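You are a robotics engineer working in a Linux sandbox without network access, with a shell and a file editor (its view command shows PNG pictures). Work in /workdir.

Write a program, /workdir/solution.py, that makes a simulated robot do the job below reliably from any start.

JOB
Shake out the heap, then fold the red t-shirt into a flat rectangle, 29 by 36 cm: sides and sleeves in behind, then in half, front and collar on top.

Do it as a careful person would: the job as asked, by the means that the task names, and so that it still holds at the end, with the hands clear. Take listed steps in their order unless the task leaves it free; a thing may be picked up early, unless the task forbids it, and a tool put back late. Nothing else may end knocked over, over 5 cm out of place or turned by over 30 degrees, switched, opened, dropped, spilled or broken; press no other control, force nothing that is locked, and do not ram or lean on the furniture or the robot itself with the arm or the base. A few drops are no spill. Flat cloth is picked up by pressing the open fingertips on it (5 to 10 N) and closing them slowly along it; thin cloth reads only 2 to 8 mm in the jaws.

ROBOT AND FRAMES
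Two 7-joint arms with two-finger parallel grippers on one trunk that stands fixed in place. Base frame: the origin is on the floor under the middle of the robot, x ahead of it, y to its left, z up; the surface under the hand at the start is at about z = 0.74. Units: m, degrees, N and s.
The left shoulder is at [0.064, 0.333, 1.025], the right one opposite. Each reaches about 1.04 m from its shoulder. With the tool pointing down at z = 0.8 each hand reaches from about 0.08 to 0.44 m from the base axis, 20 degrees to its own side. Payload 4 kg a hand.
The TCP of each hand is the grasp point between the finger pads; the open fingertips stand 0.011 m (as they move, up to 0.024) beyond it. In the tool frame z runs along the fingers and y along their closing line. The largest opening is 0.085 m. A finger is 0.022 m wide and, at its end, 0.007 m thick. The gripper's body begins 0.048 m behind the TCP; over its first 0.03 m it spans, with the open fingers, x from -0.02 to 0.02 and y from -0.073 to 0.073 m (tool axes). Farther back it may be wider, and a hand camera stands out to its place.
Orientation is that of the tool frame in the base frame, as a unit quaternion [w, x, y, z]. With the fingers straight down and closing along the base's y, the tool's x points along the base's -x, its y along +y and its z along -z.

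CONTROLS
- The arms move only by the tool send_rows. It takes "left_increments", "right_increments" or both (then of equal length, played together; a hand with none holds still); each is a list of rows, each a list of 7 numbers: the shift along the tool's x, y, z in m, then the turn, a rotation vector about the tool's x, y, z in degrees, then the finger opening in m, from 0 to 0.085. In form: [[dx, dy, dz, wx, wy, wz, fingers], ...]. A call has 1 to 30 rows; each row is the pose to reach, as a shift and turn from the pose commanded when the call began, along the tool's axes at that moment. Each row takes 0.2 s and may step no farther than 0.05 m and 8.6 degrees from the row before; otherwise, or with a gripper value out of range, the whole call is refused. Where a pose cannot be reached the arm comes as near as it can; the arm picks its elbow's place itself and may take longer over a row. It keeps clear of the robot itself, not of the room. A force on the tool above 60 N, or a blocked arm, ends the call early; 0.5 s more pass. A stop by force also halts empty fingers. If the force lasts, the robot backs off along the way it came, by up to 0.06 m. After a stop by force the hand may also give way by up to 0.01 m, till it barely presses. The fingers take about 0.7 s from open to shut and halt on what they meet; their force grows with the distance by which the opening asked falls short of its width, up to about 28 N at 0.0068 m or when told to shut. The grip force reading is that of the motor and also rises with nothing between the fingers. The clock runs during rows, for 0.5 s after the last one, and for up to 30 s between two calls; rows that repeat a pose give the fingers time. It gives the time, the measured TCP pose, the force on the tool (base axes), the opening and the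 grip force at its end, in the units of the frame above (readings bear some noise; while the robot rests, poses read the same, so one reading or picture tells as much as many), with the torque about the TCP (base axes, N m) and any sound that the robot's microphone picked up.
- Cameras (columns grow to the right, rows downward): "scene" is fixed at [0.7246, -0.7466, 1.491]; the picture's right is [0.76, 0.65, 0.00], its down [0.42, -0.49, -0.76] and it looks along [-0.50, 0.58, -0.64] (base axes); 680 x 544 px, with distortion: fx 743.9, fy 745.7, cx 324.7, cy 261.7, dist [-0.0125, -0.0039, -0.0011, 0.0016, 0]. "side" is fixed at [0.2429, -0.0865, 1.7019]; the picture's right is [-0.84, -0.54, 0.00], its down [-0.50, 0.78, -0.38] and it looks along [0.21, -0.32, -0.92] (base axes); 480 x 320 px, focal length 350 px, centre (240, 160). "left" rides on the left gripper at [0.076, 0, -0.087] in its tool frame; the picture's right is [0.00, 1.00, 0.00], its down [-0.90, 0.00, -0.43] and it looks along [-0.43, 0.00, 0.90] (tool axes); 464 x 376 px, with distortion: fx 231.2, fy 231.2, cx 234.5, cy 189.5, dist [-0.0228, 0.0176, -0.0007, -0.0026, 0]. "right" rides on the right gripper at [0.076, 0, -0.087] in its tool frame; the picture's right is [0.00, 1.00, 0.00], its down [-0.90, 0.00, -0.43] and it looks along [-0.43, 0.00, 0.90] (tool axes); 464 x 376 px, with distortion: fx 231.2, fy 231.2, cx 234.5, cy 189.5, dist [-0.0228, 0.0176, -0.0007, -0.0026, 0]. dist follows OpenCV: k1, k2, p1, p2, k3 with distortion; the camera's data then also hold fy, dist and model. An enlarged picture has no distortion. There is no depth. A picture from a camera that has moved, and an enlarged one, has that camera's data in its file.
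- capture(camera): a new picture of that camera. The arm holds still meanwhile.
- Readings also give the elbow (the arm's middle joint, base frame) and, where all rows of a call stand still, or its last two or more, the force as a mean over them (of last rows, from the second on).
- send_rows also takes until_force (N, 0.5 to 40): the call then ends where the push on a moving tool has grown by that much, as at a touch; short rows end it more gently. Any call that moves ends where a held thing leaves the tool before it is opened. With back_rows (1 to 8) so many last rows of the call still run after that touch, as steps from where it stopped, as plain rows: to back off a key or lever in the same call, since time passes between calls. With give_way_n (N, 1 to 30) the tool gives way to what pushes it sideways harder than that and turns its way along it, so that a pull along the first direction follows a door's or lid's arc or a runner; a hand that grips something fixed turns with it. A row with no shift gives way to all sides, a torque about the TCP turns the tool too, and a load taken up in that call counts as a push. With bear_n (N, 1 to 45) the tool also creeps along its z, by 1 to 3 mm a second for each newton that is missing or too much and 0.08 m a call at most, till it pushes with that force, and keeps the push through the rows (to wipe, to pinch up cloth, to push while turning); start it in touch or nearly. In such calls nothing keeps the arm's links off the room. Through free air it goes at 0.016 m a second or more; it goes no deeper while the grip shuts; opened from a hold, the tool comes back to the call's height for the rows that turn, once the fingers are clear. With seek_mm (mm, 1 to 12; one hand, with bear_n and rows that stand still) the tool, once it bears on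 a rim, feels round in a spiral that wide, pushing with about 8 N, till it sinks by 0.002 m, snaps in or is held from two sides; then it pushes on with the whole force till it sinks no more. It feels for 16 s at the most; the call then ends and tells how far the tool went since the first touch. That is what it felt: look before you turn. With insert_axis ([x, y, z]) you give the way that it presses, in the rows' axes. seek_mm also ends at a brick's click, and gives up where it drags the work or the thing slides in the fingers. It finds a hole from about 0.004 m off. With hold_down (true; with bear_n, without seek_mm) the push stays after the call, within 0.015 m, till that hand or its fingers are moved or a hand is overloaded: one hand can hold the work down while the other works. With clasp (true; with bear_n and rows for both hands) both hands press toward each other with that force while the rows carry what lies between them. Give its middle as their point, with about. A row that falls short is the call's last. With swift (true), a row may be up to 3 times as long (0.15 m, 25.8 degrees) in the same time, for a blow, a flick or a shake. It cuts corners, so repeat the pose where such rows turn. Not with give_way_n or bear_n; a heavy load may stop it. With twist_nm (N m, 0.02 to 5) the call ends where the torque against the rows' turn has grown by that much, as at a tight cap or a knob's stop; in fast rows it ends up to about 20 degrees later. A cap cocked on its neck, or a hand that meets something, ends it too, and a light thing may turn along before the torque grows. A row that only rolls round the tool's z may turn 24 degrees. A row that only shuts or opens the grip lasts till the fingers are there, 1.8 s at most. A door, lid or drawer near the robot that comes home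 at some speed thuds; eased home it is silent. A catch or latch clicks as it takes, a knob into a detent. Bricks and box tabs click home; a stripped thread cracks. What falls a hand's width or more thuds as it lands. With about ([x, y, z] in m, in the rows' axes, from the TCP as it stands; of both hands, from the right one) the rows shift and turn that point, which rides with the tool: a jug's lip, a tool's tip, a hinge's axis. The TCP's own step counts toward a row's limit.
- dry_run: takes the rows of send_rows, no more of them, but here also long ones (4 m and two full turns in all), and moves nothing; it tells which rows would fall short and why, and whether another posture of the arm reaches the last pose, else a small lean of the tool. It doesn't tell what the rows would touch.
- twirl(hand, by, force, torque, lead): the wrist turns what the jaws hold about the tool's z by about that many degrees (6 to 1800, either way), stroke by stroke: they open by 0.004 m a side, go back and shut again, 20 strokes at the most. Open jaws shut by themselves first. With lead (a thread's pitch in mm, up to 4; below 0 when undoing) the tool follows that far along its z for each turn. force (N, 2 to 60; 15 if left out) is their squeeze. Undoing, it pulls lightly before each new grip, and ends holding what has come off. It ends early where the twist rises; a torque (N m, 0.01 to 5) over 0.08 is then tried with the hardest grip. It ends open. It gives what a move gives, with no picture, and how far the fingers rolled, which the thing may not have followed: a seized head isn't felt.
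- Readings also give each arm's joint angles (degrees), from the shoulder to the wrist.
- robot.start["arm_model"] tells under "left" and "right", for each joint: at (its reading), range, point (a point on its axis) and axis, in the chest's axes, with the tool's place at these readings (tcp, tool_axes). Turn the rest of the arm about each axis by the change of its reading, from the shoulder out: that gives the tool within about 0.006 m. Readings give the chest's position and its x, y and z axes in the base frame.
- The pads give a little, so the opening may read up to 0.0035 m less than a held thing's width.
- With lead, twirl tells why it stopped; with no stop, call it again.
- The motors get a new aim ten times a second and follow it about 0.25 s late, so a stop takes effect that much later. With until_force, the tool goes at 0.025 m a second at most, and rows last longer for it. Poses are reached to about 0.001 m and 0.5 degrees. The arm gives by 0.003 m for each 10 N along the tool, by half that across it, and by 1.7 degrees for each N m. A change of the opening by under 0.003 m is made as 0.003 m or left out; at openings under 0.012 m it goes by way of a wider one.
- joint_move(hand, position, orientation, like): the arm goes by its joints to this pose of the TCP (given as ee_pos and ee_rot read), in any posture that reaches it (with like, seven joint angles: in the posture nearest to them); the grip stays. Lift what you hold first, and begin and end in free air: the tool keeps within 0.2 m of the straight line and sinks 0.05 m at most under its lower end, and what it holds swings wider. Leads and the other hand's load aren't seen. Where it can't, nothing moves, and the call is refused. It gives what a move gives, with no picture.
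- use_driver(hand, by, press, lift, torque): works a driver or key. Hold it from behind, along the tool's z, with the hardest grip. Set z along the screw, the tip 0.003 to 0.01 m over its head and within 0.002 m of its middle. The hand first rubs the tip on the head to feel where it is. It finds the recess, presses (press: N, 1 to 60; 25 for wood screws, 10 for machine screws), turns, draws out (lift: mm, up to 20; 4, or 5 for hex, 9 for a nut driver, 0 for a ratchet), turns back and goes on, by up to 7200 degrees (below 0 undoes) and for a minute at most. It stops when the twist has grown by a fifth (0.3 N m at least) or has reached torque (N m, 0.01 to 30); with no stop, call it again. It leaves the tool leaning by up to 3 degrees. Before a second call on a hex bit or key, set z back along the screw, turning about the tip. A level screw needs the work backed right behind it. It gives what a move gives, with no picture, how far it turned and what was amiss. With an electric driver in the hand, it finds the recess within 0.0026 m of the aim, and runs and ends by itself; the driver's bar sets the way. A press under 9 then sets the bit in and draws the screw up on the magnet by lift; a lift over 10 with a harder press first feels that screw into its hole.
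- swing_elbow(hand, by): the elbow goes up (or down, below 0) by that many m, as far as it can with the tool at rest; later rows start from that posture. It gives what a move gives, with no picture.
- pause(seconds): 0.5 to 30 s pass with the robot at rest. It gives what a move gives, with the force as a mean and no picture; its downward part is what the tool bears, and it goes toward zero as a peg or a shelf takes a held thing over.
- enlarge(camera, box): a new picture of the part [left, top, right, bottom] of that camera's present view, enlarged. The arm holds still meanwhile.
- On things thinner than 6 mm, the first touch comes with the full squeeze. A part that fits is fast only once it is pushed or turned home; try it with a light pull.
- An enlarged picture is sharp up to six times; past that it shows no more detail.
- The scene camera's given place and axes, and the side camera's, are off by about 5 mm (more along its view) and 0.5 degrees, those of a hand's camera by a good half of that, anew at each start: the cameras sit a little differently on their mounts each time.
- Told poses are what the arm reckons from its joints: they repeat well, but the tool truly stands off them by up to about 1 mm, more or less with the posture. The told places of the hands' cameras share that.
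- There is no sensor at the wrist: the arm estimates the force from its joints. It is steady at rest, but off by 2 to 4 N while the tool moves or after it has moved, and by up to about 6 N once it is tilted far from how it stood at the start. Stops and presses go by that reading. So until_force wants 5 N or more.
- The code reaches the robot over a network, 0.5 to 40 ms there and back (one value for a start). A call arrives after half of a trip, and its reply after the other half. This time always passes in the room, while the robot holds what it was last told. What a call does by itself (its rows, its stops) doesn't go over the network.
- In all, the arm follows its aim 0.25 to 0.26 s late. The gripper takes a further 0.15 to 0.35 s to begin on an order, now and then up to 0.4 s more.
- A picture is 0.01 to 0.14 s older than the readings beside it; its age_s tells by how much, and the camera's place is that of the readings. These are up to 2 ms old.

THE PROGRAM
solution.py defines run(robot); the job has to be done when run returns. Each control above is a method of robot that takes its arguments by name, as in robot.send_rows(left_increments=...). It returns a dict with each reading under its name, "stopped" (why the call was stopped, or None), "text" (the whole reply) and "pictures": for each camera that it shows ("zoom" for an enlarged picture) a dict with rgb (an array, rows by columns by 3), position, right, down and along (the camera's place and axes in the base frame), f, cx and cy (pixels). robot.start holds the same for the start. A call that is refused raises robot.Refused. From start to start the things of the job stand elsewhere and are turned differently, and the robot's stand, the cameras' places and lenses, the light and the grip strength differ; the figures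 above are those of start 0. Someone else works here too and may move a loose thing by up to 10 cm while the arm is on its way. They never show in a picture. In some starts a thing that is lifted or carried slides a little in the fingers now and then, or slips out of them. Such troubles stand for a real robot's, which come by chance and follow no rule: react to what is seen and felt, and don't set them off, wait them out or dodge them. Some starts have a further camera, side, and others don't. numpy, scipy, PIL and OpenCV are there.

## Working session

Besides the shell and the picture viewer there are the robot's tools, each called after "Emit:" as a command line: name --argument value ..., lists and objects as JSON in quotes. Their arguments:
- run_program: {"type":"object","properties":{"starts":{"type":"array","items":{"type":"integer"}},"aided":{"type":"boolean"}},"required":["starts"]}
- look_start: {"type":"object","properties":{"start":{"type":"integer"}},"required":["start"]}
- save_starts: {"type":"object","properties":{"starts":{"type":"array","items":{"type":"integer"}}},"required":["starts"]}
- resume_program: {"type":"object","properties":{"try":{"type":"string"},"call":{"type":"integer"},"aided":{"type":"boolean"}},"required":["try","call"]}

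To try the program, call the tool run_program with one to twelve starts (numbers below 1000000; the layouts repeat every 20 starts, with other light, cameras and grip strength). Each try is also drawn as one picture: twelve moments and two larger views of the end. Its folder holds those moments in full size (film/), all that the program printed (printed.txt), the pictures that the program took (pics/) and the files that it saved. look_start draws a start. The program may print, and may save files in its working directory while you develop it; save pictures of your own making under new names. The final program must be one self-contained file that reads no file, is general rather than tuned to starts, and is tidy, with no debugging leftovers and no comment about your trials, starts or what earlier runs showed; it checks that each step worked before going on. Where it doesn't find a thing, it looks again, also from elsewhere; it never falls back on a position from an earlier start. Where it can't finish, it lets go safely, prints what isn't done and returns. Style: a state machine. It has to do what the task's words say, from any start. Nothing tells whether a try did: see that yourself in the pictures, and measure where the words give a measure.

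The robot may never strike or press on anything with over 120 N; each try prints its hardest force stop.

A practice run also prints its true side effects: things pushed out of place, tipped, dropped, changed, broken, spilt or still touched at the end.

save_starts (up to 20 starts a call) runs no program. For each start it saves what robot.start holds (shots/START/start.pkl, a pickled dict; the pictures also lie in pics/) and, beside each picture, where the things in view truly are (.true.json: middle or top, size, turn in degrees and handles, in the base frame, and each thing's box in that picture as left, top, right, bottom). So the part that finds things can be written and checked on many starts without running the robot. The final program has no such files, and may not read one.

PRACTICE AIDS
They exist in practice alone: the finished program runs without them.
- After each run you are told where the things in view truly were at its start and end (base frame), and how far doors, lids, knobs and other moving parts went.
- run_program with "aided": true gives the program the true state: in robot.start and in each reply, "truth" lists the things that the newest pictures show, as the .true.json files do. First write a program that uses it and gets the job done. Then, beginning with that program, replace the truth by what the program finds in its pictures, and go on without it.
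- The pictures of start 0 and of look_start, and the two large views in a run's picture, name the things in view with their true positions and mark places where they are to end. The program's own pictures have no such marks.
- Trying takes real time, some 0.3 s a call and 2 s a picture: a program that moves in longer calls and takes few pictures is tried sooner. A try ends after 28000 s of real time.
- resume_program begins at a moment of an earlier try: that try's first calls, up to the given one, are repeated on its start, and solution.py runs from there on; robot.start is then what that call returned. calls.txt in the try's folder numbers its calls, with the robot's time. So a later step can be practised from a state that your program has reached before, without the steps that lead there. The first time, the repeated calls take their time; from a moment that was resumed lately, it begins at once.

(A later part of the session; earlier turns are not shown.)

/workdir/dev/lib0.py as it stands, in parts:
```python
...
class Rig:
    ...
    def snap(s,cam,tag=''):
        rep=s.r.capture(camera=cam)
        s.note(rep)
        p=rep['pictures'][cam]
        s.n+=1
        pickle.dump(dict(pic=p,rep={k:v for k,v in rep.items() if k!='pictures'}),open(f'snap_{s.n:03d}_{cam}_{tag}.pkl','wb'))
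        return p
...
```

View /workdir/view/a.jpg

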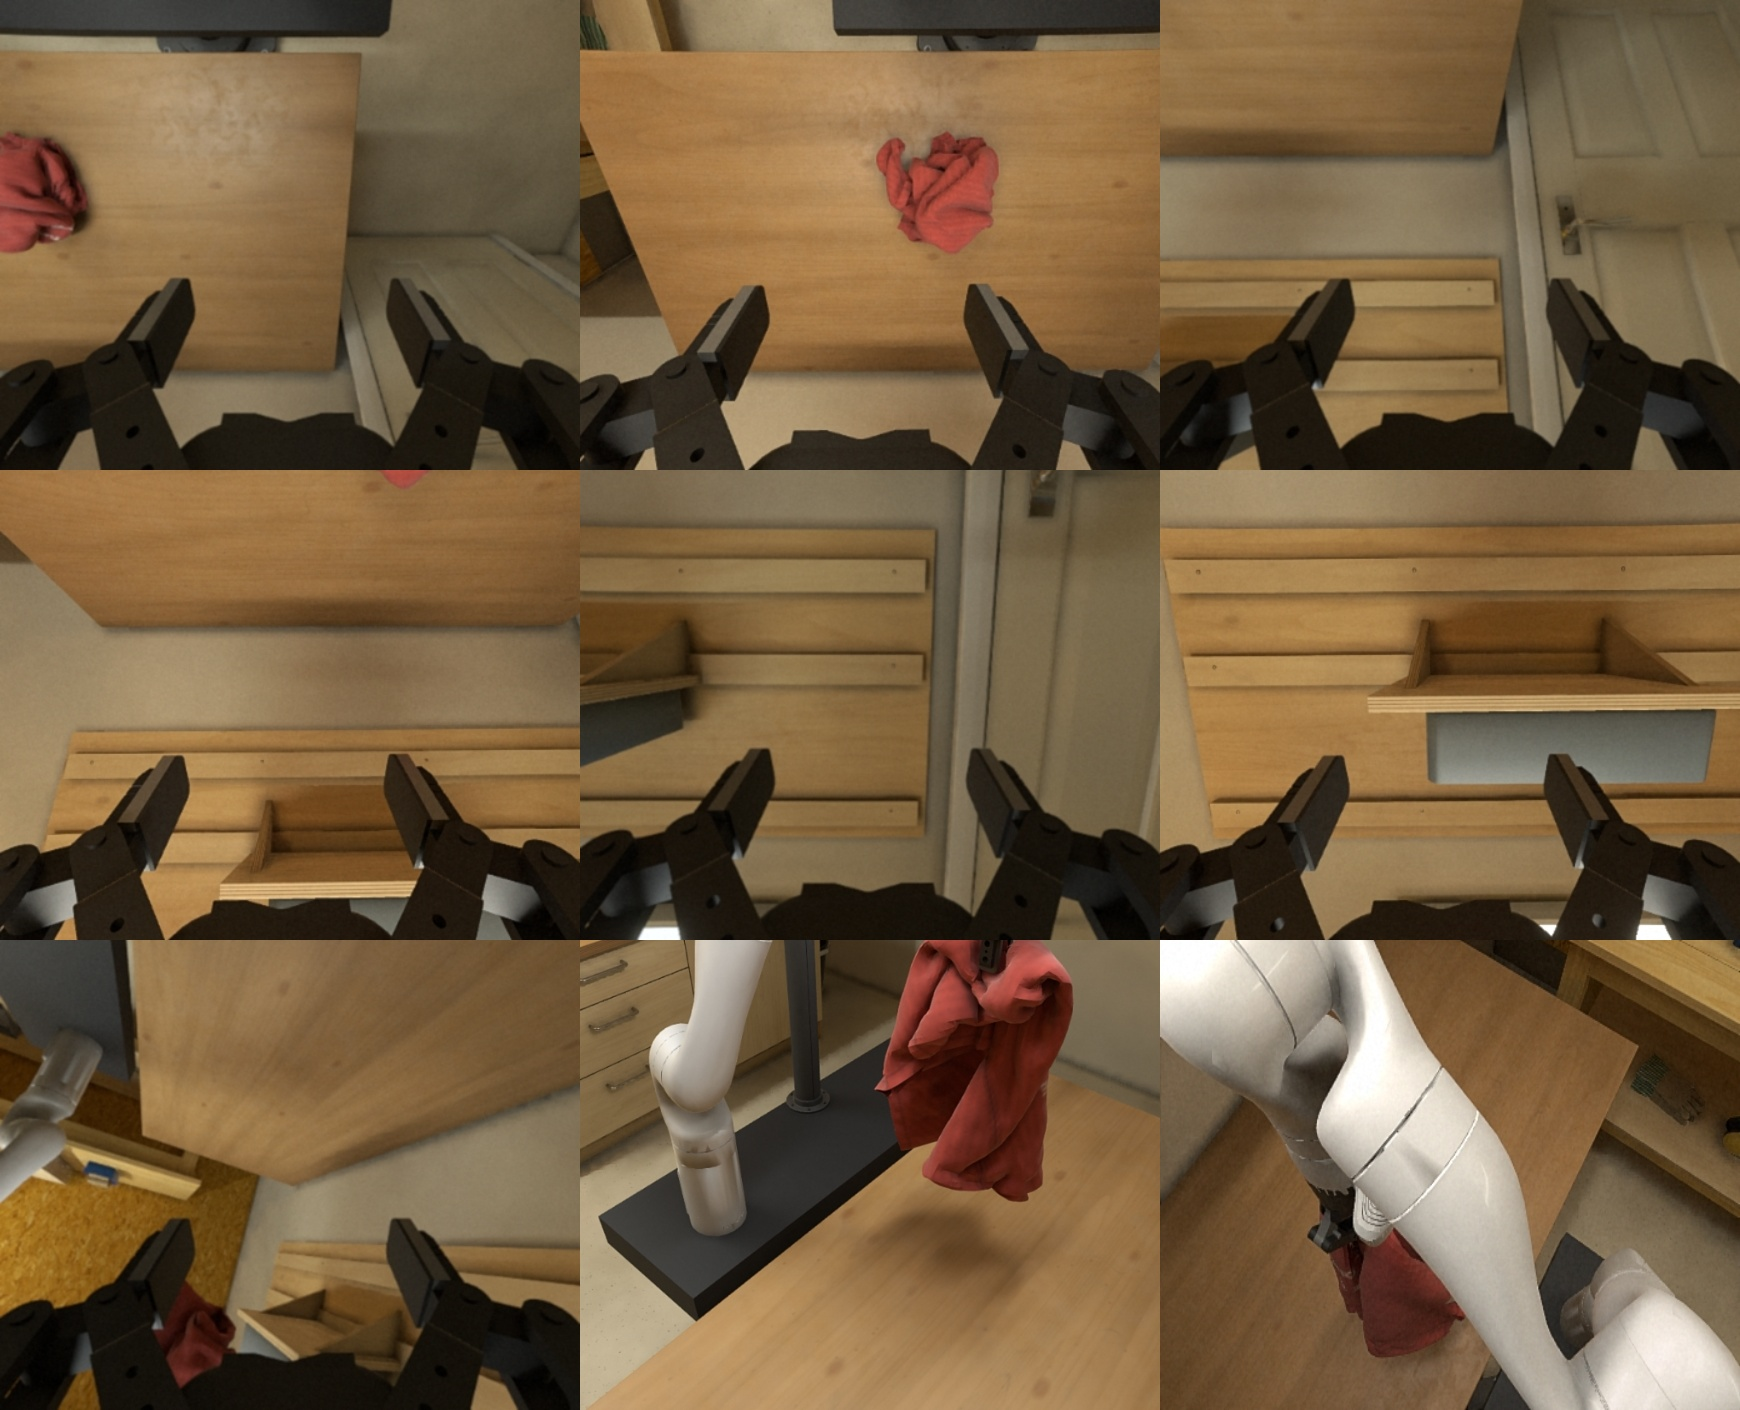

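```bash
cd /workdir; cat > /tmp/a.py <<'E'
import pickle, numpy as np, json, cv2
def ray(p,u,v):
    K=np.array([[p['f'],0,p['cx']],[0,p.get('fy',p['f']),p['cy']],[0,0,1]])
    x,y=cv2.undistortPoints(np.array([[[u,v]]],float),K,np.array(p.get('dist',[0]*5),float))[0,0]
    return np.array(p['position']), x*np.array(p['right'])+y*np.array(p['down'])+np.array(p['along'])
def onz(p,u,v,z=0.74):
    o,d=ray(p,u,v); return (o+d*(z-o[2])/d[2]).round(3)
def tri(rs):
    A=np.zeros((3,3));b=np.zeros(3)
    for o,d in rs:
        d=d/np.linalg.norm(d); M=np.eye(3)-np.outer(d,d); A+=M;b+=M@o
    return np.linalg.solve(A,b).round(3)
J=lambda n: json.load(open(f'runs/002_start0/pics/{n}.json'))
k=464/580
print(onz(J('002_left'),361*k,54*k),onz(J('002_left'),335*k,370*k),onz(J('003_right'),0*k,165*k),onz(J('003_right'),300*k,52*k),onz(J('006_right'),103*k,(626-470)*k))
print('shelf', tri([ray(J('006_right'),221*k,(884-470)*k),ray(J('010_right'),(1368-1160)*k,(699-470)*k)]))
print('wall slat', tri([ray(J('006_right'),262*k,(761-470)*k),ray(J('010_right'),(1414-1160)*k,(569-470)*k)]))
print('shelf back', tri([ray(J('006_right'),268*k,(800-470)*k),ray(J('010_right'),(1423-1160)*k,(619-470)*k)]))
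o,d=ray(J('009_left'),(697-580)*k,(680-470)*k); print(o+d*(0.92-o[0])/d[0])
ims=[]
for i in range(20):
    s=pickle.load(open(f'shots/{i}/start.pkl','rb'))
    xs=np.arange(-0.1,1.1,0.004); ys=np.arange(0.8,-1.2,-0.004)
    Y,X=np.meshgrid(ys,xs[::-1]); P=np.stack([X,Y,np.full_like(X,0.74)],-1)
    out=np.zeros(X.shape+(3,),np.uint8)
    for c in ['left','right','scene','side']:
        p=s['pictures'][c]; D=P-p['position']; z=D@p['along']
        u=(D@p['right'])/z*p['f']+p['cx']; v=(D@p['down'])/z*p['f']+p['cy']
        im=cv2.remap(p['rgb'],u.astype('f'),v.astype('f'),cv2.INTER_LINEAR)
        ok=(z>0)&(im.sum(2)>0)&((im[...,0].astype(int)-im[...,2]>30)|(out.sum(2)==0))
        out[ok]=im[ok]
    out=out[...,::-1].copy()
    cv2.rectangle(out,(int((0.8-0.45)/0.004),int((1.1-0.9)/0.004)),(int((0.8+0.95)/0.004),int((1.1-0.2)/0.004)),(0,255,0),1)
    cv2.putText(out,str(i),(5,20),0,0.7,(0,255,255),2)
    ims.append(out)
cv2.imwrite('view/a.jpg',np.vstack([np.hstack(ims[r*4:(r+1)*4]) for r in range(5)]))
E
python3 /tmp/a.py
```

```text
[0.201 0.419 0.74 ] [0.996 0.423 0.74 ] [ 0.398 -0.998  0.74 ] [ 0.2   -0.388  0.74 ] [ 1.007 -0.959  0.74 ]
shelf [ 0.697 -0.491  1.344]
wall slat [ 0.973 -0.474  1.144]
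shelf back [ 0.982 -0.459  1.233]
[ 0.92       -0.02176267  1.34933682]
```

View /workdir/view/a.jpg

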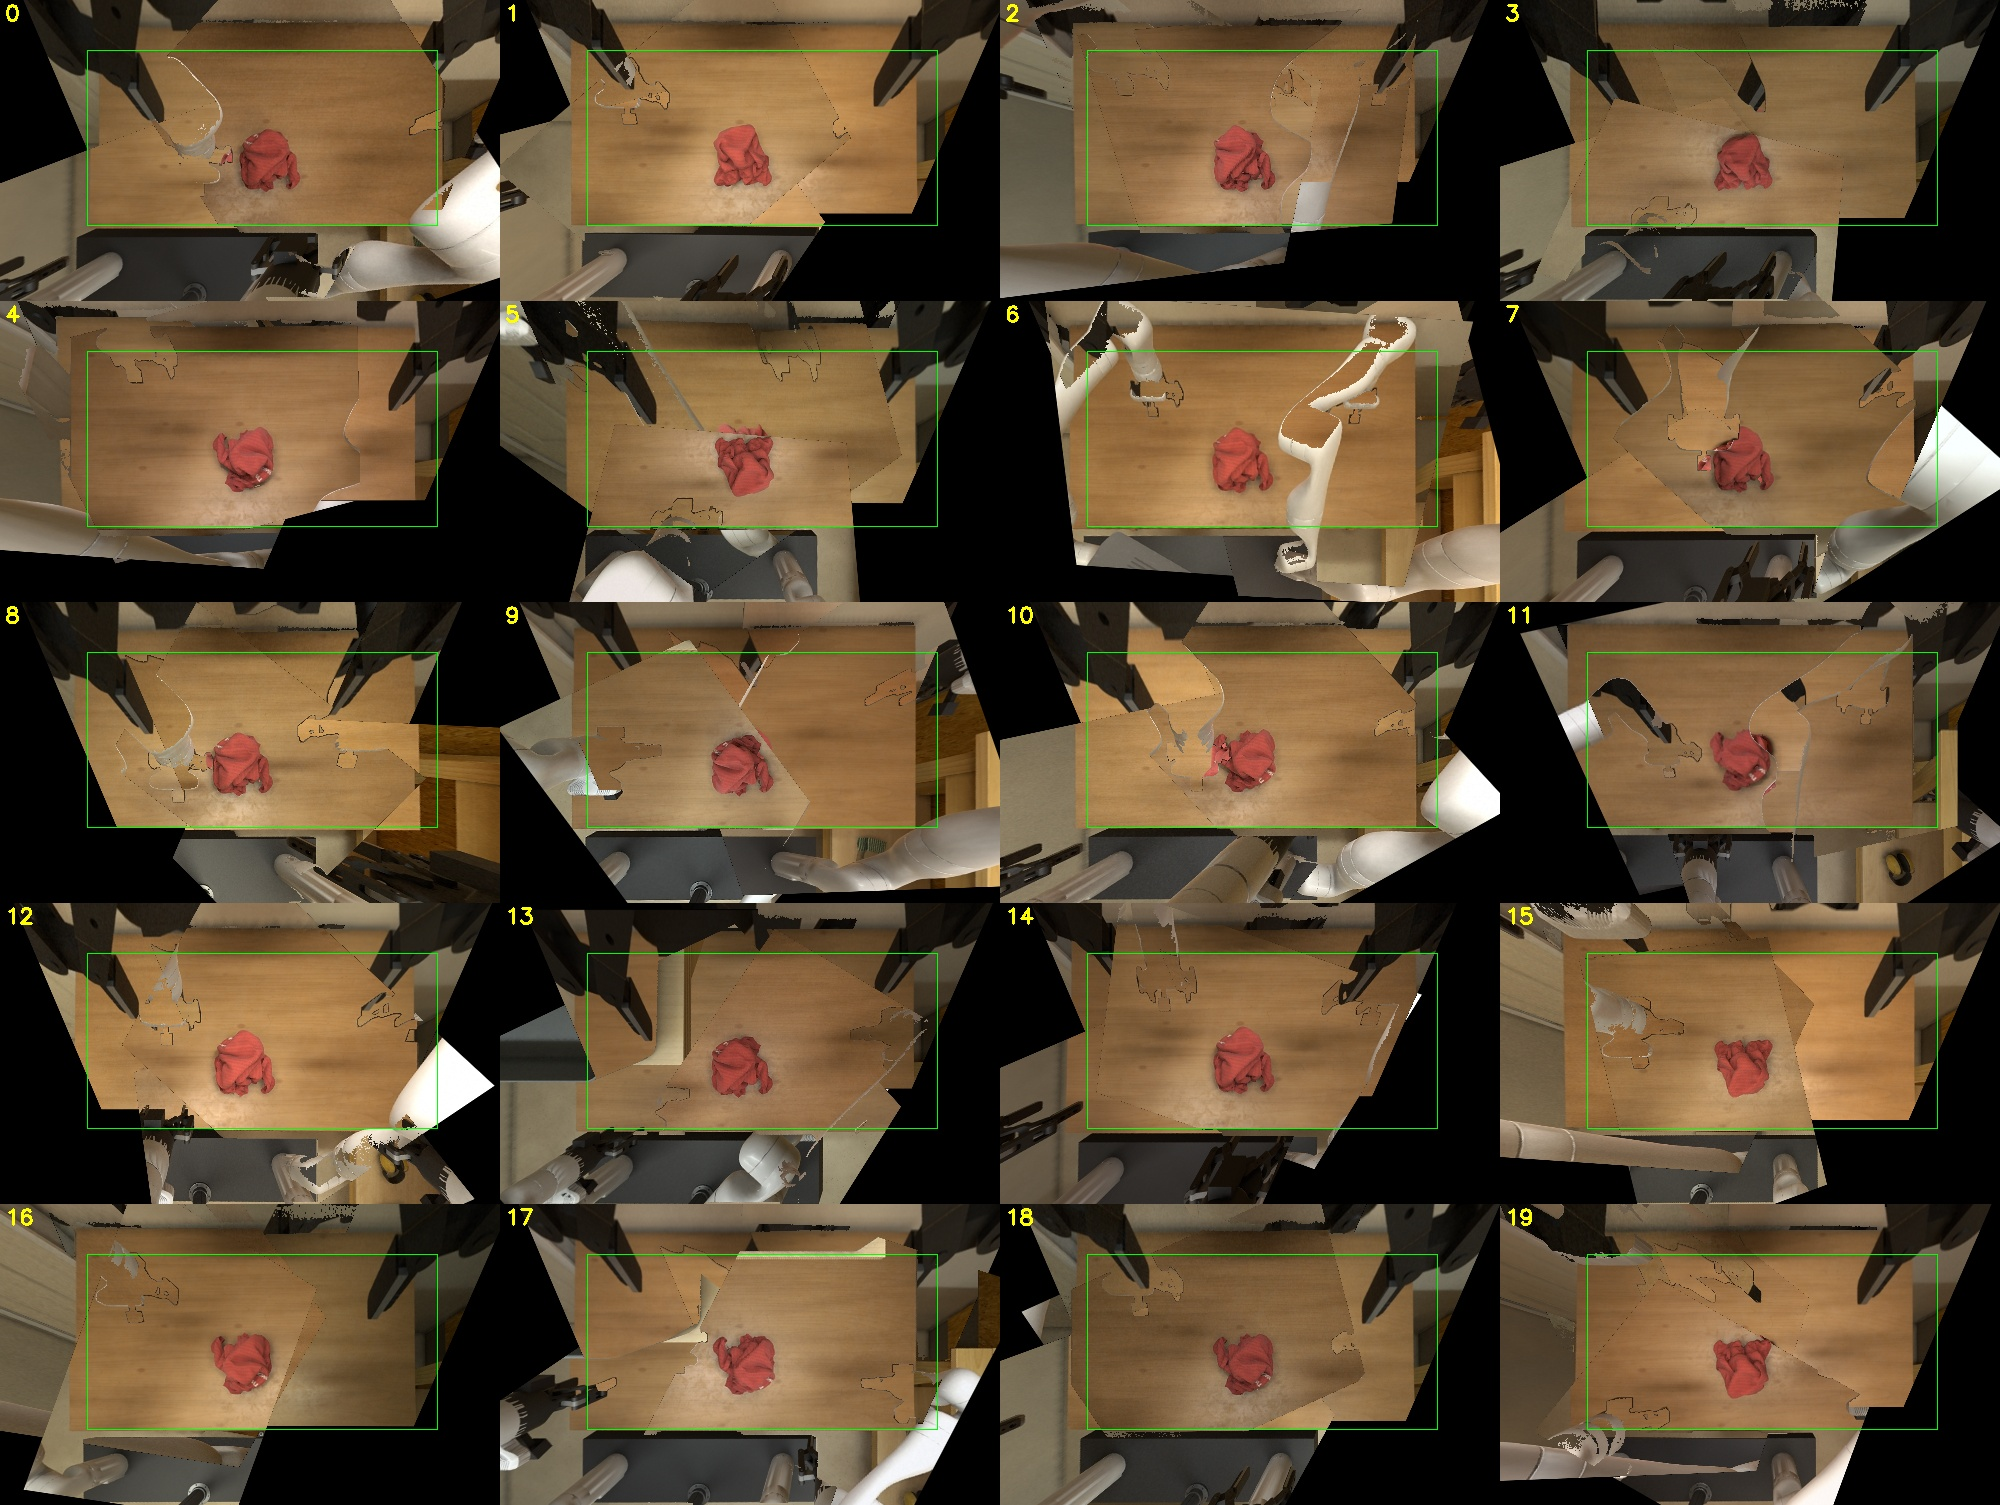

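```bash
cd /workdir; cat > dev/kin.py <<'E'
import numpy as np, pickle
from scipy.spatial.transform import Rotation as Rot
S=pickle.load(open('/workdir/shots/0/start.pkl','rb'))
def rodr(a,t):
    K=np.array([[0,-a[2],a[1]],[a[2],0,-a[0]],[-a[1],a[0],0]]); return np.eye(3)+np.sin(t)*K+(1-np.cos(t))*K@K
class Arm:
    def __init__(s,h,start=S):
        m=start['arm_model'][h]; s.at=np.radians(m['at']); s.rng=np.radians(m['range']); s.pt=np.array(m['point'])+start['chest position']
        s.ax=np.array(m['axis']); s.ax/=np.linalg.norm(s.ax,axis=1)[:,None]; s.tcp=np.array(m['tcp'])+start['chest position']; s.R=np.array(m['tool_axes']).T
    def fk(s,q):
        R=np.eye(3); t=np.zeros(3); P=[];A=[]
        for i in range(7):
            P.append(R@s.pt[i]+t); A.append(R@s.ax[i])
            Ri=rodr(s.ax[i],q[i]-s.at[i]); t=R@(s.pt[i]-Ri@s.pt[i])+t; R=R@Ri
        return R@s.tcp+t,R@s.R,np.array(P),np.array(A)
    def ik(s,p,R,q0,it=60,null=0.0):
        q=np.array(q0,float)
        for k in range(it):
            P,Rc,pts,A=s.fk(q)
            e=np.r_[p-P,0.3*Rot.from_matrix(R@Rc.T).as_rotvec()]
            if np.linalg.norm(e)<2e-4 and (null==0 or k>20): break
            J=np.vstack([np.cross(A,P-pts).T,0.3*A.T])
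            Ji=J.T@np.linalg.inv(J@J.T+1e-4*np.eye(6))
            dq=Ji@e
            if null: 
                g=-np.array([0,0,q[2],0,0,0,0]); dq+=null*(np.eye(7)-Ji@J)@g
            m=np.abs(dq).max()
            if m>0.3: dq*=0.3/m
            q=np.clip(q+dq,s.rng[:,0],s.rng[:,1])
        return q,np.linalg.norm(e[:3]),np.degrees(np.linalg.norm(e[3:])/0.3)
if __name__=='__main__':
    np.set_printoptions(precision=3,suppress=True)
    for h in('left','right'):
        a=Arm(h); p,R,P,A=a.fk(np.zeros(7)); print(h,p,R,P,A,sep='\n')
        for q in ([0,20,0,70,0,90,0],[30,20,0,70,0,0,0]):
            p,R,P,A=a.fk(np.radians(q)); print(q,p,R.T)
    a=Arm('right'); print(a.fk(np.radians([129.9, 20.0, 152.5, 58.3, -59.5, 69.9, -151.0]))[0],[0.4488, -0.0991, 1.6007])
E
python3 dev/kin.py; grep -n "joints allow" runs/002_start0/printed.txt | cut -c1-900|head -3
```

```text
left
[0.06  0.329 2.069]
[[-1. -0. -0.]
 [ 0. -1.  0.]
 [-0.  0.  1.]]
[[0.06  0.33  0.896]
 [0.06  0.335 1.025]
 [0.06  0.342 1.235]
 [0.06  0.335 1.446]
 [0.06  0.329 1.654]
 [0.06  0.329 1.76 ]
 [0.06  0.329 1.927]]
[[ 0.  0. -1.]
 [-0.  1.  0.]
 [-0.  0.  1.]
 [ 0.  1. -0.]
 [-0.  0.  1.]
 [ 0.  1.  0.]
 [-0.  0.  1.]]
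[0, 20, 0, 70, 0, 90, 0] [0.518 0.329 1.111] [[ 1. -0.  0.]
 [-0. -1.  0.]
 [ 0. -0. -1.]]
[30, 20, 0, 70, 0, 0, 0] [ 0.724 -0.055  1.42 ] [[-0.     0.     1.   ]
 [-0.5   -0.866  0.   ]
 [ 0.866 -0.5    0.   ]]
right
[ 0.06  -0.328  2.069]
[[-1.  0.  0.]
 [-0. -1.  0.]
 [ 0.  0.  1.]]
[[ 0.06  -0.33   0.896]
 [ 0.06  -0.335  1.025]
 [ 0.06  -0.342  1.235]
 [ 0.06  -0.335  1.446]
 [ 0.06  -0.329  1.654]
 [ 0.06  -0.329  1.76 ]
 [ 0.06  -0.329  1.927]]
[[ 0.  0.  1.]
 [ 0.  1.  0.]
 [-0. -0. -1.]
 [ 0.  1. -0.]
 [-0. -0. -1.]
 [ 0.  1. -0.]
 [-0. -0. -1.]]
[0, 20, 0, 70, 0, 90, 0] [ 0.518 -0.329  1.111] [[ 1. -0. -0.]
 [-0. -1.  0.]
 [-0. -0. -1.]]
[30, 20, 0, 70, 0, 0, 0] [0.724 0.055 1.42 ] [[ 0.    -0.     1.   ]
 [ 0.5   -0.866 -0.   ]
 [ 0.866  0.5   -0.   ]]
[ 0.449 -0.099  1.601] [0.4488, -0.0991, 1.6007]
2:dict_keys(['stopped', 'text', 't', 'left_ee_pos', 'left_ee_rot', 'left_force', 'left_ft_torque', 'left_opening', 'left_gripper_force', 'left_joint angles', 'left_elbow', 'right_ee_pos', 'right_ee_rot', 'right_force', 'right_ft_torque', 'right_opening', 'right_gripper_force', 'right_joint angles', 'right_elbow', "left joints allow a turn about the tool's z of", "right joints allow a turn about the tool's z of", 'chest position', 'chest axes', 'truth', 'pictures']) t: 2.5
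19:left joints allow a turn about the tool's z of: [0.0, -340.0]
20:right joints allow a turn about the tool's z of: [10.0, -340.0]
```

```bash
cd /workdir; cat > dev/lib1.py <<'E'
import time, pickle, os, sys
import numpy as np, cv2
from scipy.spatial.transform import Rotation as Rot

HANDS=('left','right'); SIDE={'left':1,'right':-1}; OTHER={'left':'right','right':'left'}
TABLE=0.74; OPEN=0.085
SH={h:np.array([0.06,0.33*SIDE[h],1.025]) for h in HANDS}
def q2R(q): return Rot.from_quat([q[1],q[2],q[3],q[0]])
def R2q(R):
    q=R.as_quat(); return [float(q[3]),float(q[0]),float(q[1]),float(q[2])]
def tool(yaw=0,pitch=0,roll=0):
    return Rot.from_euler('ZYZ',[yaw,-pitch,roll],degrees=True)*Rot.from_euler('x',180,degrees=True)
def radial(h,p): return float(np.degrees(np.arctan2(p[1]-SH[h][1],p[0]-SH[h][0])))
def redness(rgb):
    f=cv2.GaussianBlur(rgb.astype(np.float32),(0,0),0.8)
    return (f[...,0]-2*f[...,1]+f[...,2])/(f.sum(2)+25)
def redmask(rgb):
    m=(redness(rgb)>0.14).astype(np.uint8)
    m=cv2.morphologyEx(m,cv2.MORPH_OPEN,np.ones((3,3),np.uint8))
    return m
def rays(p,uv):
    K=np.array([[p['f'],0,p['cx']],[0,p.get('fy',p['f']),p['cy']],[0,0,1]])
    n=cv2.undistortPoints(np.asarray(uv,float).reshape(-1,1,2),K,np.array(p.get('dist',[0]*5),float))[:,0]
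    return n[:,:1]*np.array(p['right'])+n[:,1:]*np.array(p['down'])+np.array(p['along'])
def project(p,P):
    D=np.asarray(P,float)-p['position']; z=np.maximum(D@p['along'],1e-3)
    x=D@p['right']/z; y=D@p['down']/z
    k1,k2,p1,p2,_=p.get('dist',[0]*5); r=np.minimum(x*x+y*y,4); s=1+k1*r+k2*r*r
    return np.stack([(x*s+2*p1*x*y+p2*(r+2*x*x))*p['f']+p['cx'],(y*s+p1*(r+2*y*y)+2*p2*x*y)*p.get('fy',p['f'])+p['cy']],-1)
def meet(rs):
    A=np.zeros((3,3));b=np.zeros(3)
    for o,d in rs:
        d=d/np.linalg.norm(d); M=np.eye(3)-np.outer(d,d); A+=M;b+=M@o
    return np.linalg.solve(A,b)
def biggest(m):
    n,l,st,_=cv2.connectedComponentsWithStats(m)
    return (l==1+np.argmax(st[1:,4])).astype(np.uint8) if n>1 else m
class Rig:
    def __init__(s,robot):
        s.r=robot; s.last=robot.start; s.n=0; s.t0=time.time()
        s.grip={h:(OPEN if s.last[h+'_opening']>0.07 else (0.0 if s.last[h+'_opening']<0.02 else s.last[h+'_opening'])) for h in HANDS}
    def pos(s,h): return np.array(s.last[h+'_ee_pos'])
    def rot(s,h): return q2R(s.last[h+'_ee_rot'])
    def note(s,rep,tag=''):
        if 'left_ee_pos' in rep: s.last=rep
        if rep.get('stopped'): print('STOPPED',tag,rep['stopped'])
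        return rep
    def rows(s,paths,**kw):
        n=max(len(p) for p in paths.values())
        for i in range(0,n,30):
            a={}
            for h,p in paths.items():
                p=list(p)+[p[-1]]*(n-len(p))
                p0,R0=s.pos(h),s.rot(h)
                a[h+'_increments']=[[*map(float,R0.inv().apply(np.array(P)-p0)),*map(float,(R0.inv()*R).as_rotvec(degrees=True)),float(g)] for P,R,g in p[i:i+30]]
                s.grip[h]=p[min(n,i+30)-1][2]
            rep=s.note(s.r.send_rows(**a,**kw))
            if rep['stopped']: break
        return rep
    def plan(s,legs,step=0.045,turn=8):
        cur={h:(s.pos(h),s.rot(h),s.grip[h]) for h in HANDS if any(h in l for l in legs)}
        paths={h:[] for h in cur}
        for leg in legs:
            n=leg.get('rows',1); G={}
            for h in cur:
                g=list(leg.get(h,[]))+[None]*3
                G[h]=tuple(cur[h][i] if g[i] is None else (np.array(g[i],float) if i==0 else g[i]) for i in range(3))
                n=max(n,int(np.ceil(np.linalg.norm(G[h][0]-cur[h][0])/leg.get('step',step))),int(np.ceil(np.degrees((cur[h][1].inv()*G[h][1]).magnitude())/leg.get('turn',turn))))
            for h in cur:
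                (p0,R0,_),(P,R,o)=cur[h],G[h]; rv=(R0.inv()*R).as_rotvec()
                paths[h]+=[(p0+(P-p0)*k/n,R0*Rot.from_rotvec(rv*k/n),o) for k in range(1,n+1)]
            cur=G
        return paths
    def go(s,*legs,fast=False,tag='',**kw):
        t=s.last['t']; w=time.time()
        paths=s.plan(legs,0.09,16) if fast else s.plan(legs)
        if fast: kw['swift']=True
        rep=s.rows(paths,**kw)
        print(f"[{tag}] rows {len(list(paths.values())[0])} sim {s.last['t']-t:.1f} real {time.time()-w:.0f} t {s.last['t']}",*[f"| {h[0]} {s.last[h+'_ee_pos']} F{s.last[h+'_force']} o{s.last[h+'_opening']} q{np.round(s.last[h+'_joint angles']).astype(int).tolist()}" for h in paths],flush=True)
        for h,p in paths.items():
            P,R,o=p[-1]; e=np.linalg.norm(P-s.pos(h)); a=np.degrees((s.rot(h).inv()*R).magnitude())
            if e>0.01 or a>3: print('   short',h,round(e,3),round(a,1),P)
        return rep
    def jm(s,h,p,R,like):
        t=s.last['t']
        s.note(s.r.joint_move(hand=h,position=[float(v) for v in p],orientation=R2q(R),like=like))
        print('jm',h,round(s.last['t']-t,1),s.last[h+'_joint angles'],flush=True)
    def snap(s,cam,tag='',box=None):
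        rep=s.r.capture(camera=cam) if box is None else s.r.enlarge(camera=cam,box=[int(b) for b in box])
        s.note(rep)
        p=rep['pictures'][cam if box is None else 'zoom']
        s.n+=1
        pickle.dump(dict(pic=p,rep={k:v for k,v in rep.items() if k!='pictures'}),open(f'snap_{s.n:03d}_{cam}_{tag}.pkl','wb'))
        cv2.imwrite(f'snap_{s.n:03d}_{cam}_{tag}.jpg',p['rgb'][...,::-1])
        return p
    def truth(s,tag=''):
        for t in s.last.get('truth',[]): print('   TRUTH',tag,t['own_corners'],'neck',t['neck'],'open',t['lies_open'],'top',t['top_z'],flush=True)
E
cat > dev/e2.py <<'E'
def lowest(p,axis):
    m=biggest(redmask(p['rgb'])); v,u=np.nonzero(m)
    d=rays(p,np.c_[u,v]); o=np.array(p['position'])
    n=np.r_[axis[:2]-o[:2],0]; n/=np.linalg.norm(n)
    P=o+d*(((axis-o)@n)/(d@n))[:,None]
    k=P[:,2]<np.sort(P[:,2])[min(5,len(P)-1)]+0.03
    return P[k].mean(0),o,P[:,2].min()
def shake(R,hs,n=3,amp=0.12):
    legs=[]
    for i in range(n):
        legs+=[{**{h:[R.pos(h)-[0,0,amp]] for h in hs},'step':0.14},{**{h:[R.pos(h)] for h in hs},'step':0.14}]
    R.go(*legs,{'rows':2},fast=True,tag='shake')
def regrasp(R,h):
    g=OTHER[h]; s=SIDE[g]
    top=np.array([0.45,0,1.76])
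    R.go({h:[top,tool(radial(h,top),105)],g:[[0.45,0.33*s,1.15],tool(-s*75,80),OPEN]},fast=True,tag='hang')
    shake(R,[h])
    p=R.snap(g,'hang'); R.truth()
    P1,o1,z=lowest(p,top); print('tip1',P1,z)
    R.snap('scene','hang')
    zz=max(0.85,P1[2])
    R.go({g:[[0.33,0.2*s,zz+0.05],tool(-s*65,80)]},fast=True,tag='view2')
    p=R.snap(g,'hang2'); R.truth()
    P2,o2,z=lowest(p,P1); T=meet([(o1,P1-o1),(o2,P2-o2)]); print('tip2',P2,T)
    T[2]=max(T[2]+0.012,0.83)
    Rg=tool(-s*75,82); a=Rg.apply([0,0,1])
    R.go({g:[T-0.10*a,Rg]},fast=True,tag='pre')
    p=R.snap(g,'pre'); R.truth()
    P3,o3,z=lowest(p,T); T3=meet([(o2,P2-o2),(o3,P3-o3),(o1,P1-o1)]); print('tip3',P3,T3)
    T=T3; T[2]=max(T[2]+0.012,0.83)
    R.go({g:[T+0.01*a,Rg]},{g:[None,None,0.0]},tag='grab')
    R.snap(g,'grabbed'); R.truth()
    L=np.linalg.norm(R.pos(h)-R.pos(g)); print('L',L)
    return L
def spread(R,h,L,z=1.4,x=0.45):
    g=OTHER[h]; s=SIDE[g]; d=L/2-0.02
    c0=(R.pos(h)+R.pos(g))/2; legs=[]
    for k in (0.33,0.66,1):
        a=k*np.pi/2; c=c0+(np.array([x,0,z])-c0)*k; dd=d-0.06*np.sin(2*a)
        legs.append({h:[c+dd*np.array([0,-s*np.sin(a),np.cos(a)]),tool(s*(40),105-55*k)],g:[c-dd*np.array([0,-s*np.sin(a),np.cos(a)]),tool(-s*(75-35*k),82-32*k)]})
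    R.go(*legs,fast=True,tag='spread')
def run(robot):
    R=Rig(robot)
    for h in HANDS: R.jm(h,[0.45,0.28*SIDE[h],1.25],tool(0,25),[0,10,0,55,0,90,0])
    p=R.snap('right','top'); R.snap('left','top')
    m=biggest(redmask(p['rgb'])); v,u=np.nonzero(m)
    z=R.snap('right','zoom',[u.min()-5,v.min()-5,u.max()+5,v.max()+5]); print(z['rgb'].shape,z['f'])
    t=R.last['truth'][0]; c=np.array(t['centre']); h='right'
    yaw=radial(h,c)
    R.go({h:[[c[0],c[1],0.95],tool(yaw,0),0.06]},fast=True,tag='above')
    R.go({h:[[c[0],c[1],t['top_z']-0.05],None]},{h:[None,None,0.0]},tag='pinch')
    R.go({h:[[0.48,-0.1,1.25],tool(30,35)]},fast=True,tag='lift')
    L=regrasp(R,h); spread(R,h,L)
    R.snap('scene','spread'); R.snap('side','spread'); R.truth()
    R.go({h:[None,None,OPEN]},tag='release')
    h=OTHER[h]
    L=regrasp(R,h); spread(R,h,L); shake(R,HANDS)
    R.snap('scene','spread'); R.snap('side','spread'); R.snap('left','spread'); R.truth()
    d=L/2-0.02
    R.go({h:[[0.75,d*SIDE[h],1.22],tool(-SIDE[h]*10,50)] for h in HANDS},{h:[[0.62,d*SIDE[h],0.95],tool(-SIDE[h]*10,40)] for h in HANDS},{h:[[0.36,d*SIDE[h],0.78],tool(-SIDE[h]*10,10)] for h in HANDS},fast=True,tag='lay')
    R.go({h:[None,None,OPEN] for h in HANDS},tag='open')
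    R.go({h:[[0.45,0.25*SIDE[h],1.3],tool(0,28)] for h in HANDS},fast=True,tag='up')
    for h in HANDS:
        R.snap(h,'top'); R.truth()
        for b in ([0,0,232,188],[232,0,464,188],[116,60,348,248]): R.snap(h,'zoom',b)
E
cat dev/lib1.py dev/e2.py > solution.py; (for i in $(seq 1 40); do sleep 20; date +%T; top -bn1 | sed -n '3p;8,10p'; done > /tmp/top.log 2>&1 &)
```

```text
(no output)
```

Emit:
run_program --starts '[1,2]' --aided true

```text
start 1: the program crashed; ended at 38 s after 18 calls; force stops 0; side effects: work shirt is still touched; picture: runs/003_start1/film.png
truly, at the start (base frame, m): red work t-shirt middle [0.454, -0.166, 0.79], its own corners (two of the hem, then the upper outer ends) [[0.363, -0.125, 0.742], [0.395, -0.145, 0.742], [0.36, -0.254, 0.76], [0.372, -0.211, 0.743]], the middle of its top edge [0.511, -0.165, 0.829], 11% lying open
truly, at the end (base frame, m): red work t-shirt middle [0.498, 0.033, 1.569], its own corners (two of the hem, then the upper outer ends) [[0.542, -0.038, 1.339], [0.526, 0.026, 1.242], [0.557, 0.009, 1.416], [0.478, -0.009, 1.622]], the middle of its top edge [0.521, 0.018, 1.725], 7% lying open; laundry basket middle [0.84, -0.149, 1.405], turned 89.0 degrees
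-13]
[pinch] rows 4 sim 3.1 real 27 t 20.2 | r [0.4538, -0.1661, 0.8372] F[1.5, 0.1, 1.9] o0.0091 q[5, 34, -25, 107, 20, 43, -19]
[lift] rows 5 sim 1.5 real 18 t 21.7 | r [0.4794, -0.0988, 1.2494] F[2.2, -0.1, -3.1] o0.0088 q[-6, 0, -34, 79, -1, 66, 2]
[hang] rows 6 sim 3.5 real 29 t 25.2 | l [0.4496, 0.3308, 1.1501] F[0.6, -1.7, -0.8] o0.0853 q[-36, 26, 10, 104, -65, 109, 138] | r [0.4482, -0.0035, 1.7608] F[-1.5, -1.3, -5.4] o0.0083 q[-3, 1, -43, 42, 0, 32, 1]
[shake] rows 8 sim 7.2 real 51 t 32.4 | r [0.4484, -0.0029, 1.76] F[-1.7, 1.3, -3.7] o0.0083 q[8, 1, -32, 42, -1, 32, 1]
   TRUTH  [[0.541, -0.038, 1.339], [0.521, 0.027, 1.241], [0.556, 0.01, 1.415], [0.478, -0.009, 1.621]] neck [0.521, 0.018, 1.725] open 0.07 top 1.806
tip1 [0.50535028 0.00265416 1.2540816 ] 1.2366635809005306
[view2] rows 3 sim 1.3 real 9 t 33.7 | l [0.3295, 0.1994, 1.3044] F[1.2, -1.9, -1.1] o0.0853 q[-34, -14, 9, 118, -73, 104, 107]
   TRUTH  [[0.537, -0.038, 1.339], [0.518, 0.028, 1.241], [0.554, 0.008, 1.416], [0.477, -0.009, 1.622]] neck [0.52, 0.018, 1.725] open 0.07 top 1.806
tip2 [0.51452871 0.00987455 1.2501364 ] [0.50344927 0.02092437 1.25502156]
[pre] rows 2 sim 1.1 real 8 t 34.8 | l [0.4771, 0.1156, 1.2803] F[1.0, -0.8, 1.1] o0.0853 q[-20, 8, -7, 104, -82, 85, 112]
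   TRUTH  [[0.541, -0.035, 1.339], [0.521, 0.029, 1.24], [0.556, 0.01, 1.416], [0.477, -0.009, 1.622]] neck [0.52, 0.018, 1.725] open 0.07 top 1.807
tip3 [ 0.41867596 -0.00163919  1.17171472] [0.46321129 0.08299071 1.26751852]
[grab] rows 2 sim 3.3 real 26 t 38.1 | l [0.4666, 0.0749, 1.2783] F[0.3, -2.2, 0.2] o0.0029 q[-16, 6, -10, 108, -85, 78, 112]
   TRUTH  [[0.542, -0.038, 1.339], [0.526, 0.026, 1.242], [0.557, 0.009, 1.416], [0.478, -0.009, 1.622]] neck [0.521, 0.018, 1.725] open 0.07 top 1.807
Traceback (most recent call last):
  File "solution.py", line 150, in run
    L=regrasp(R,h); spread(R,h,L)
  File "solution.py", line 129, in regrasp
    R.snap(g,'grabbed'); R.truth()
                         ~~~~~~~^^
  File "solution.py", line 97, in truth
    for t in s.last.get('truth',[]): print('   TRUTH',tag,t['own_corners'],'neck',t['neck'],'open',t['lies_open'],'top',t['top_z'],flush=True)
                                                          ~^^^^^^^^^^^^^^^
KeyError: 'own_corners'

start 2: the program crashed; ended at 37 s after 11 calls; force stops 0; side effects: work shirt is still touched; picture: runs/003_start2/film.png
truly, at the start (base frame, m): red work t-shirt middle [0.445, -0.15, 0.782], its own corners (two of the hem, then the upper outer ends) [[0.333, -0.159, 0.743], [0.462, -0.127, 0.741], [0.352, -0.274, 0.741], [0.373, -0.088, 0.741]], the middle of its top edge [0.57, -0.181, 0.743], 13% lying open
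truly, at the end (base frame, m): red work t-shirt middle [0.487, 0.026, 1.572], its own corners (two of the hem, then the upper outer ends) [[0.426, 0.024, 1.495], [0.453, -0.018, 1.423], [0.557, -0.007, 1.372], [0.448, 0.077, 1.394]], the middle of its top edge [0.555, 0.068, 1.452], 9% lying open
jm left 8.2 [-9.3, -5.0, -17.1, 78.7, 1.9, 81.3, -8.0]
jm right 7.4 [-11.8, -5.1, -19.2, 78.8, 1.6, 81.1, -7.6]
(380, 464, 3) 894.3
[above] rows 4 sim 1.6 real 1 t 17.2 | r [0.4437, -0.1497, 0.9496] F[-0.2, 1.3, 1.4] o0.0604 q[3, 25, -31, 98, 14, 61, -14]
[pinch] rows 4 sim 6.5 real 52 t 23.7 | r [0.4455, -0.1498, 0.8219] F[2.1, 0.1, 1.8] o0.0072 q[8, 36, -24, 108, 21, 41, -20]
[lift] rows 5 sim 1.5 real 15 t 25.2 | r [0.4787, -0.1009, 1.2493] F[1.5, 1.5, 0.2] o0.0068 q[-5, 0, -33, 80, -2, 66, 3]
[hang] rows 6 sim 4.1 real 28 t 29.3 | l [0.449, 0.33, 1.1499] F[-0.6, 1.4, -0.4] o0.0852 q[-36, 26, 10, 104, -65, 108, 138] | r [0.4477, -0.0023, 1.7607] F[-1.2, 0.2, 1.5] o0.0064 q[-2, 1, -44, 42, 2, 32, -1]
[shake] rows 8 sim 7.8 real 55 t 37.1 | r [0.4479, -0.0018, 1.7607] F[-1.2, 1.9, 0.7] o0.0064 q[13, 1, -28, 42, 0, 32, 0]
   TRUTH  [[0.426, 0.024, 1.495], [0.452, -0.017, 1.424], [0.558, -0.007, 1.373], [0.449, 0.077, 1.394]] neck [0.554, 0.068, 1.452] open 0.09 top 1.782
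Traceback (most recent call last):
  File "solution.py", line 150, in run
    L=regrasp(R,h); spread(R,h,L)
  File "solution.py", line 116, in regrasp
    P1,o1,z=lowest(p,top); print('tip1',P1,z)
            ~~~~~~^^^^^^^
  File "solution.py", line 100, in lowest
    d=rays(p,np.c_[u,v]); o=np.array(p['position'])
  File "solution.py", line 23, in rays
    n=cv2.undistortPoints(np.asarray(uv,float).reshape(-1,1,2),K,np.array(p.get('dist',[0]*5),float))[:,0]
      ~~~~~~~~~~~~~~~~~~~^^^^^^^^^^^^^^^^^^^^^^^^^^^^^^^^^^^^^^^^^^^^^^^^^^^^^^^^^^^^^^^^^^^^^^^^^^^^
cv2.error: OpenCV(4.12.0) /io/opencv/modules/calib3d/src/undistort.dispatch.cpp:347: error: (-215:Assertion failed) CV_IS_MAT(_src) && CV_IS_MAT(_dst) && (_src->rows == 1 || _src->cols == 1) && (_dst->rows == 1 || _dst->cols == 1) && _src->cols + _src->rows - 1 == _dst->rows + _dst->cols - 1 && (CV_MAT_TYPE(_src->type) == CV_32FC2 || CV_MAT_TYPE(_src->type) == CV_64FC2) && (CV_MAT_TYPE(_dst->type) == CV_32FC2 || CV_MAT_TYPE(_dst->type) == CV_64FC2) in function 'cvUndistortPointsInternal'
```

```bash
cd /workdir; head -40 /tmp/top.log; ls -la --time-style=full-iso runs/003_start1 runs/003_start2 | cut -c30-; head -5 runs/003_start1/printed.txt
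cat > dev/sheet.py <<'E'
import sys, cv2, numpy as np, os
out=sys.argv[1]; nc=int(sys.argv[2]); w=int(sys.argv[3]); fs=sys.argv[4:]
h=int(w*0.81); ims=[]
for f in fs:
    im=cv2.imread(f); k=min(w/im.shape[1],h/im.shape[0]); im=cv2.resize(im,None,fx=k,fy=k,interpolation=cv2.INTER_AREA if k<1 else cv2.INTER_CUBIC)
    c=np.zeros((h,w,3),np.uint8); c[:im.shape[0],:im.shape[1]]=im[:h,:w]
    cv2.putText(c,'/'.join(f.split('/')[-2:])[-46:].replace('snap_','').replace('.jpg',''),(4,14),0,0.45,(0,255,255),1); ims.append(c)
while len(ims)%nc: ims.append(np.zeros((h,w,3),np.uint8))
cv2.imwrite(out,np.vstack([np.hstack(ims[i:i+nc]) for i in range(0,len(ims),nc)]))
E
python3 dev/sheet.py view/a.jpg 4 464 runs/003_start1/*.jpg runs/003_start2/*.jpg
```

```text
19:18:14
%Cpu(s):  0.0 us,  0.0 sy,  0.0 ni,100.0 id,  0.0 wa,  0.0 hi,  0.0 si,  0.0 st 
    1 root      10 -10   64552  12508   9888 S   0.0   0.3   0:02.70 process_a+
    2 root      20   0       0      0      0 S   0.0   0.0   0:00.00 kthreadd
    3 root      20   0       0      0      0 S   0.0   0.0   0:00.00 pool_work+
19:18:34
%Cpu(s):  2.5 us,  0.0 sy,  0.0 ni, 97.5 id,  0.0 wa,  0.0 hi,  0.0 si,  0.0 st 
    1 root      10 -10   67332  14524   9888 S   5.0   0.4   0:02.81 process_a+
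    2 root      20   0       0      0      0 S   0.0   0.0   0:00.00 kthreadd
    3 root      20   0       0      0      0 S   0.0   0.0   0:00.00 pool_work+
19:18:54
%Cpu(s):  0.0 us,  0.0 sy,  0.0 ni,100.0 id,  0.0 wa,  0.0 hi,  0.0 si,  0.0 st 
    1 root      10 -10   67012  14200   9888 S   0.0   0.3   0:02.86 process_a+
    2 root      20   0       0      0      0 S   0.0   0.0   0:00.00 kthreadd
    3 root      20   0       0      0      0 S   0.0   0.0   0:00.00 pool_work+
19:19:15
%Cpu(s):  0.0 us,  0.0 sy,  0.0 ni,100.0 id,  0.0 wa,  0.0 hi,  0.0 si,  0.0 st 
    1 root      10 -10   67012  14200   9888 S   0.0   0.3   0:02.90 process_a+
    2 root      20   0       0      0      0 S   0.0   0.0   0:00.00 kthreadd
    3 root      20   0       0      0      0 S   0.0   0.0   0:00.00 pool_work+
19:19:35
%Cpu(s):  0.0 us,  2.4 sy,  0.0 ni, 97.6 id,  0.0 wa,  0.0 hi,  0.0 si,  0.0 st 
 1153 agent     20   0  443904  93208  49256 S   5.0   2.3   0:00.45 python3.13
    1 root      10 -10   67012  14204   9888 S   0.0   0.3   0:02.93 process_a+
    2 root      20   0       0      0      0 S   0.0   0.0   0:00.00 kthreadd
19:19:55
%Cpu(s):  0.0 us,  2.4 sy,  0.0 ni, 97.6 id,  0.0 wa,  0.0 hi,  0.0 si,  0.0 st 
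    1 root      10 -10   67012  14208   9888 S   0.0   0.3   0:02.98 process_a+
    2 root      20   0       0      0      0 S   0.0   0.0   0:00.00 kthreadd
    3 root      20   0       0      0      0 S   0.0   0.0   0:00.00 pool_work+
19:20:15
%Cpu(s):  0.0 us,  0.0 sy,  0.0 ni,100.0 id,  0.0 wa,  0.0 hi,  0.0 si,  0.0 st 
    1 root      10 -10   67012  14208   9888 S   0.0   0.3   0:03.02 process_a+
    2 root      20   0       0      0      0 S   0.0   0.0   0:00.00 kthreadd
    3 root      20   0       0      0      0 S   0.0   0.0   0:00.00 pool_work+
19:20:35
%Cpu(s):  0.0 us,  0.0 sy,  0.0 ni,100.0 id,  0.0 wa,  0.0 hi,  0.0 si,  0.0 st 
    1 root      10 -10   67012  14208   9888 S   0.0   0.3   0:03.06 process_a+
    2 root      20   0       0      0      0 S   0.0   0.0   0:00.00 kthreadd
    3 root      20   0       0      0      0 S   0.0   0.0   0:00.00 pool_work+


096 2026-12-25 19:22:08.799687757 +0000 .
096 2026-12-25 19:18:25.739679605 +0000 ..
336 1970-01-01 00:00:00.000000000 +0000 calls.txt
096 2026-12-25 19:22:08.791687757 +0000 film
576 1970-01-01 00:00:00.000000000 +0000 film.png
096 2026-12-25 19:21:32.147178522 +0000 pics
752 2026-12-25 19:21:32.157631561 +0000 printed.txt
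337 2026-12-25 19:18:35.844376740 +0000 snap_001_right_top.jpg
514 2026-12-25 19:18:35.839679974 +0000 snap_001_right_top.pkl
861 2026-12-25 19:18:36.200886779 +0000 snap_002_left_top.jpg
514 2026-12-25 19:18:36.199547259 +0000 snap_002_left_top.pkl
749 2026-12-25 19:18:36.588960546 +0000 snap_003_right_zoom.jpg
054 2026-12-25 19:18:36.587494126 +0000 snap_003_right_zoom.pkl
757 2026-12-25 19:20:44.566145498 +0000 snap_004_left_hang.jpg
514 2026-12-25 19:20:44.565199578 +0000 snap_004_left_hang.pkl
122 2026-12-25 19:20:45.968706154 +0000 snap_005_scene_hang.jpg
882 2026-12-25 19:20:45.967176384 +0000 snap_005_scene_hang.pkl
567 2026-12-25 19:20:55.673010426 +0000 snap_006_left_hang2.jpg
514 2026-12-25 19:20:55.672032826 +0000 snap_006_left_hang2.pkl
421 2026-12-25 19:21:04.593651764 +0000 snap_007_left_pre.jpg
514 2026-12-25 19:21:04.592628804 +0000 snap_007_left_pre.pkl
678 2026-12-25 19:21:32.157631561 +0000 snap_008_left_grabbed.jpg
668 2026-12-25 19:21:32.156623511 +0000 snap_008_left_grabbed.pkl
651 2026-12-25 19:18:25.746554242 +0000 solution.py



96 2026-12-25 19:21:40.023686706 +0000 .
96 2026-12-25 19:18:25.739679605 +0000 ..
04 1970-01-01 00:00:00.000000000 +0000 calls.txt
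96 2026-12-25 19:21:40.015686705 +0000 film
27 1970-01-01 00:00:00.000000000 +0000 film.png
96 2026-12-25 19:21:08.653881872 +0000 pics
62 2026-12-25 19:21:08.667685560 +0000 printed.txt
71 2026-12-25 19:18:34.427679922 +0000 snap_001_right_top.jpg
14 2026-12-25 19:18:34.425158335 +0000 snap_001_right_top.pkl
24 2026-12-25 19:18:34.864157518 +0000 snap_002_left_top.jpg
14 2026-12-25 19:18:34.859679938 +0000 snap_002_left_top.pkl
20 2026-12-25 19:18:35.346682850 +0000 snap_003_right_zoom.jpg
54 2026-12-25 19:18:35.345359310 +0000 snap_003_right_zoom.pkl
60 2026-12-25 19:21:08.664026541 +0000 snap_004_left_hang.jpg
14 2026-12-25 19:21:08.663079761 +0000 snap_004_left_hang.pkl
51 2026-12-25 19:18:23.675237715 +0000 solution.py
jm left 8.2 [-14.4, -5.2, -21.3, 78.8, 1.2, 81.1, -7.1]
jm right 7.6 [-14.6, -5.1, -21.5, 78.6, 1.1, 81.3, -7.0]
(380, 464, 3) 904.1
[above] rows 4 sim 1.3 real 1 t 17.1 | r [0.4548, -0.1652, 0.9499] F[1.8, 0.3, -0.7] o0.0603 q[2, 24, -28, 98, 13, 61, -13]
[pinch] rows 4 sim 3.1 real 27 t 20.2 | r [0.4538, -0.1661, 0.8372] F[1.5, 0.1, 1.9] o0.0091 q[5, 34, -25, 107, 20, 43, -19]
```

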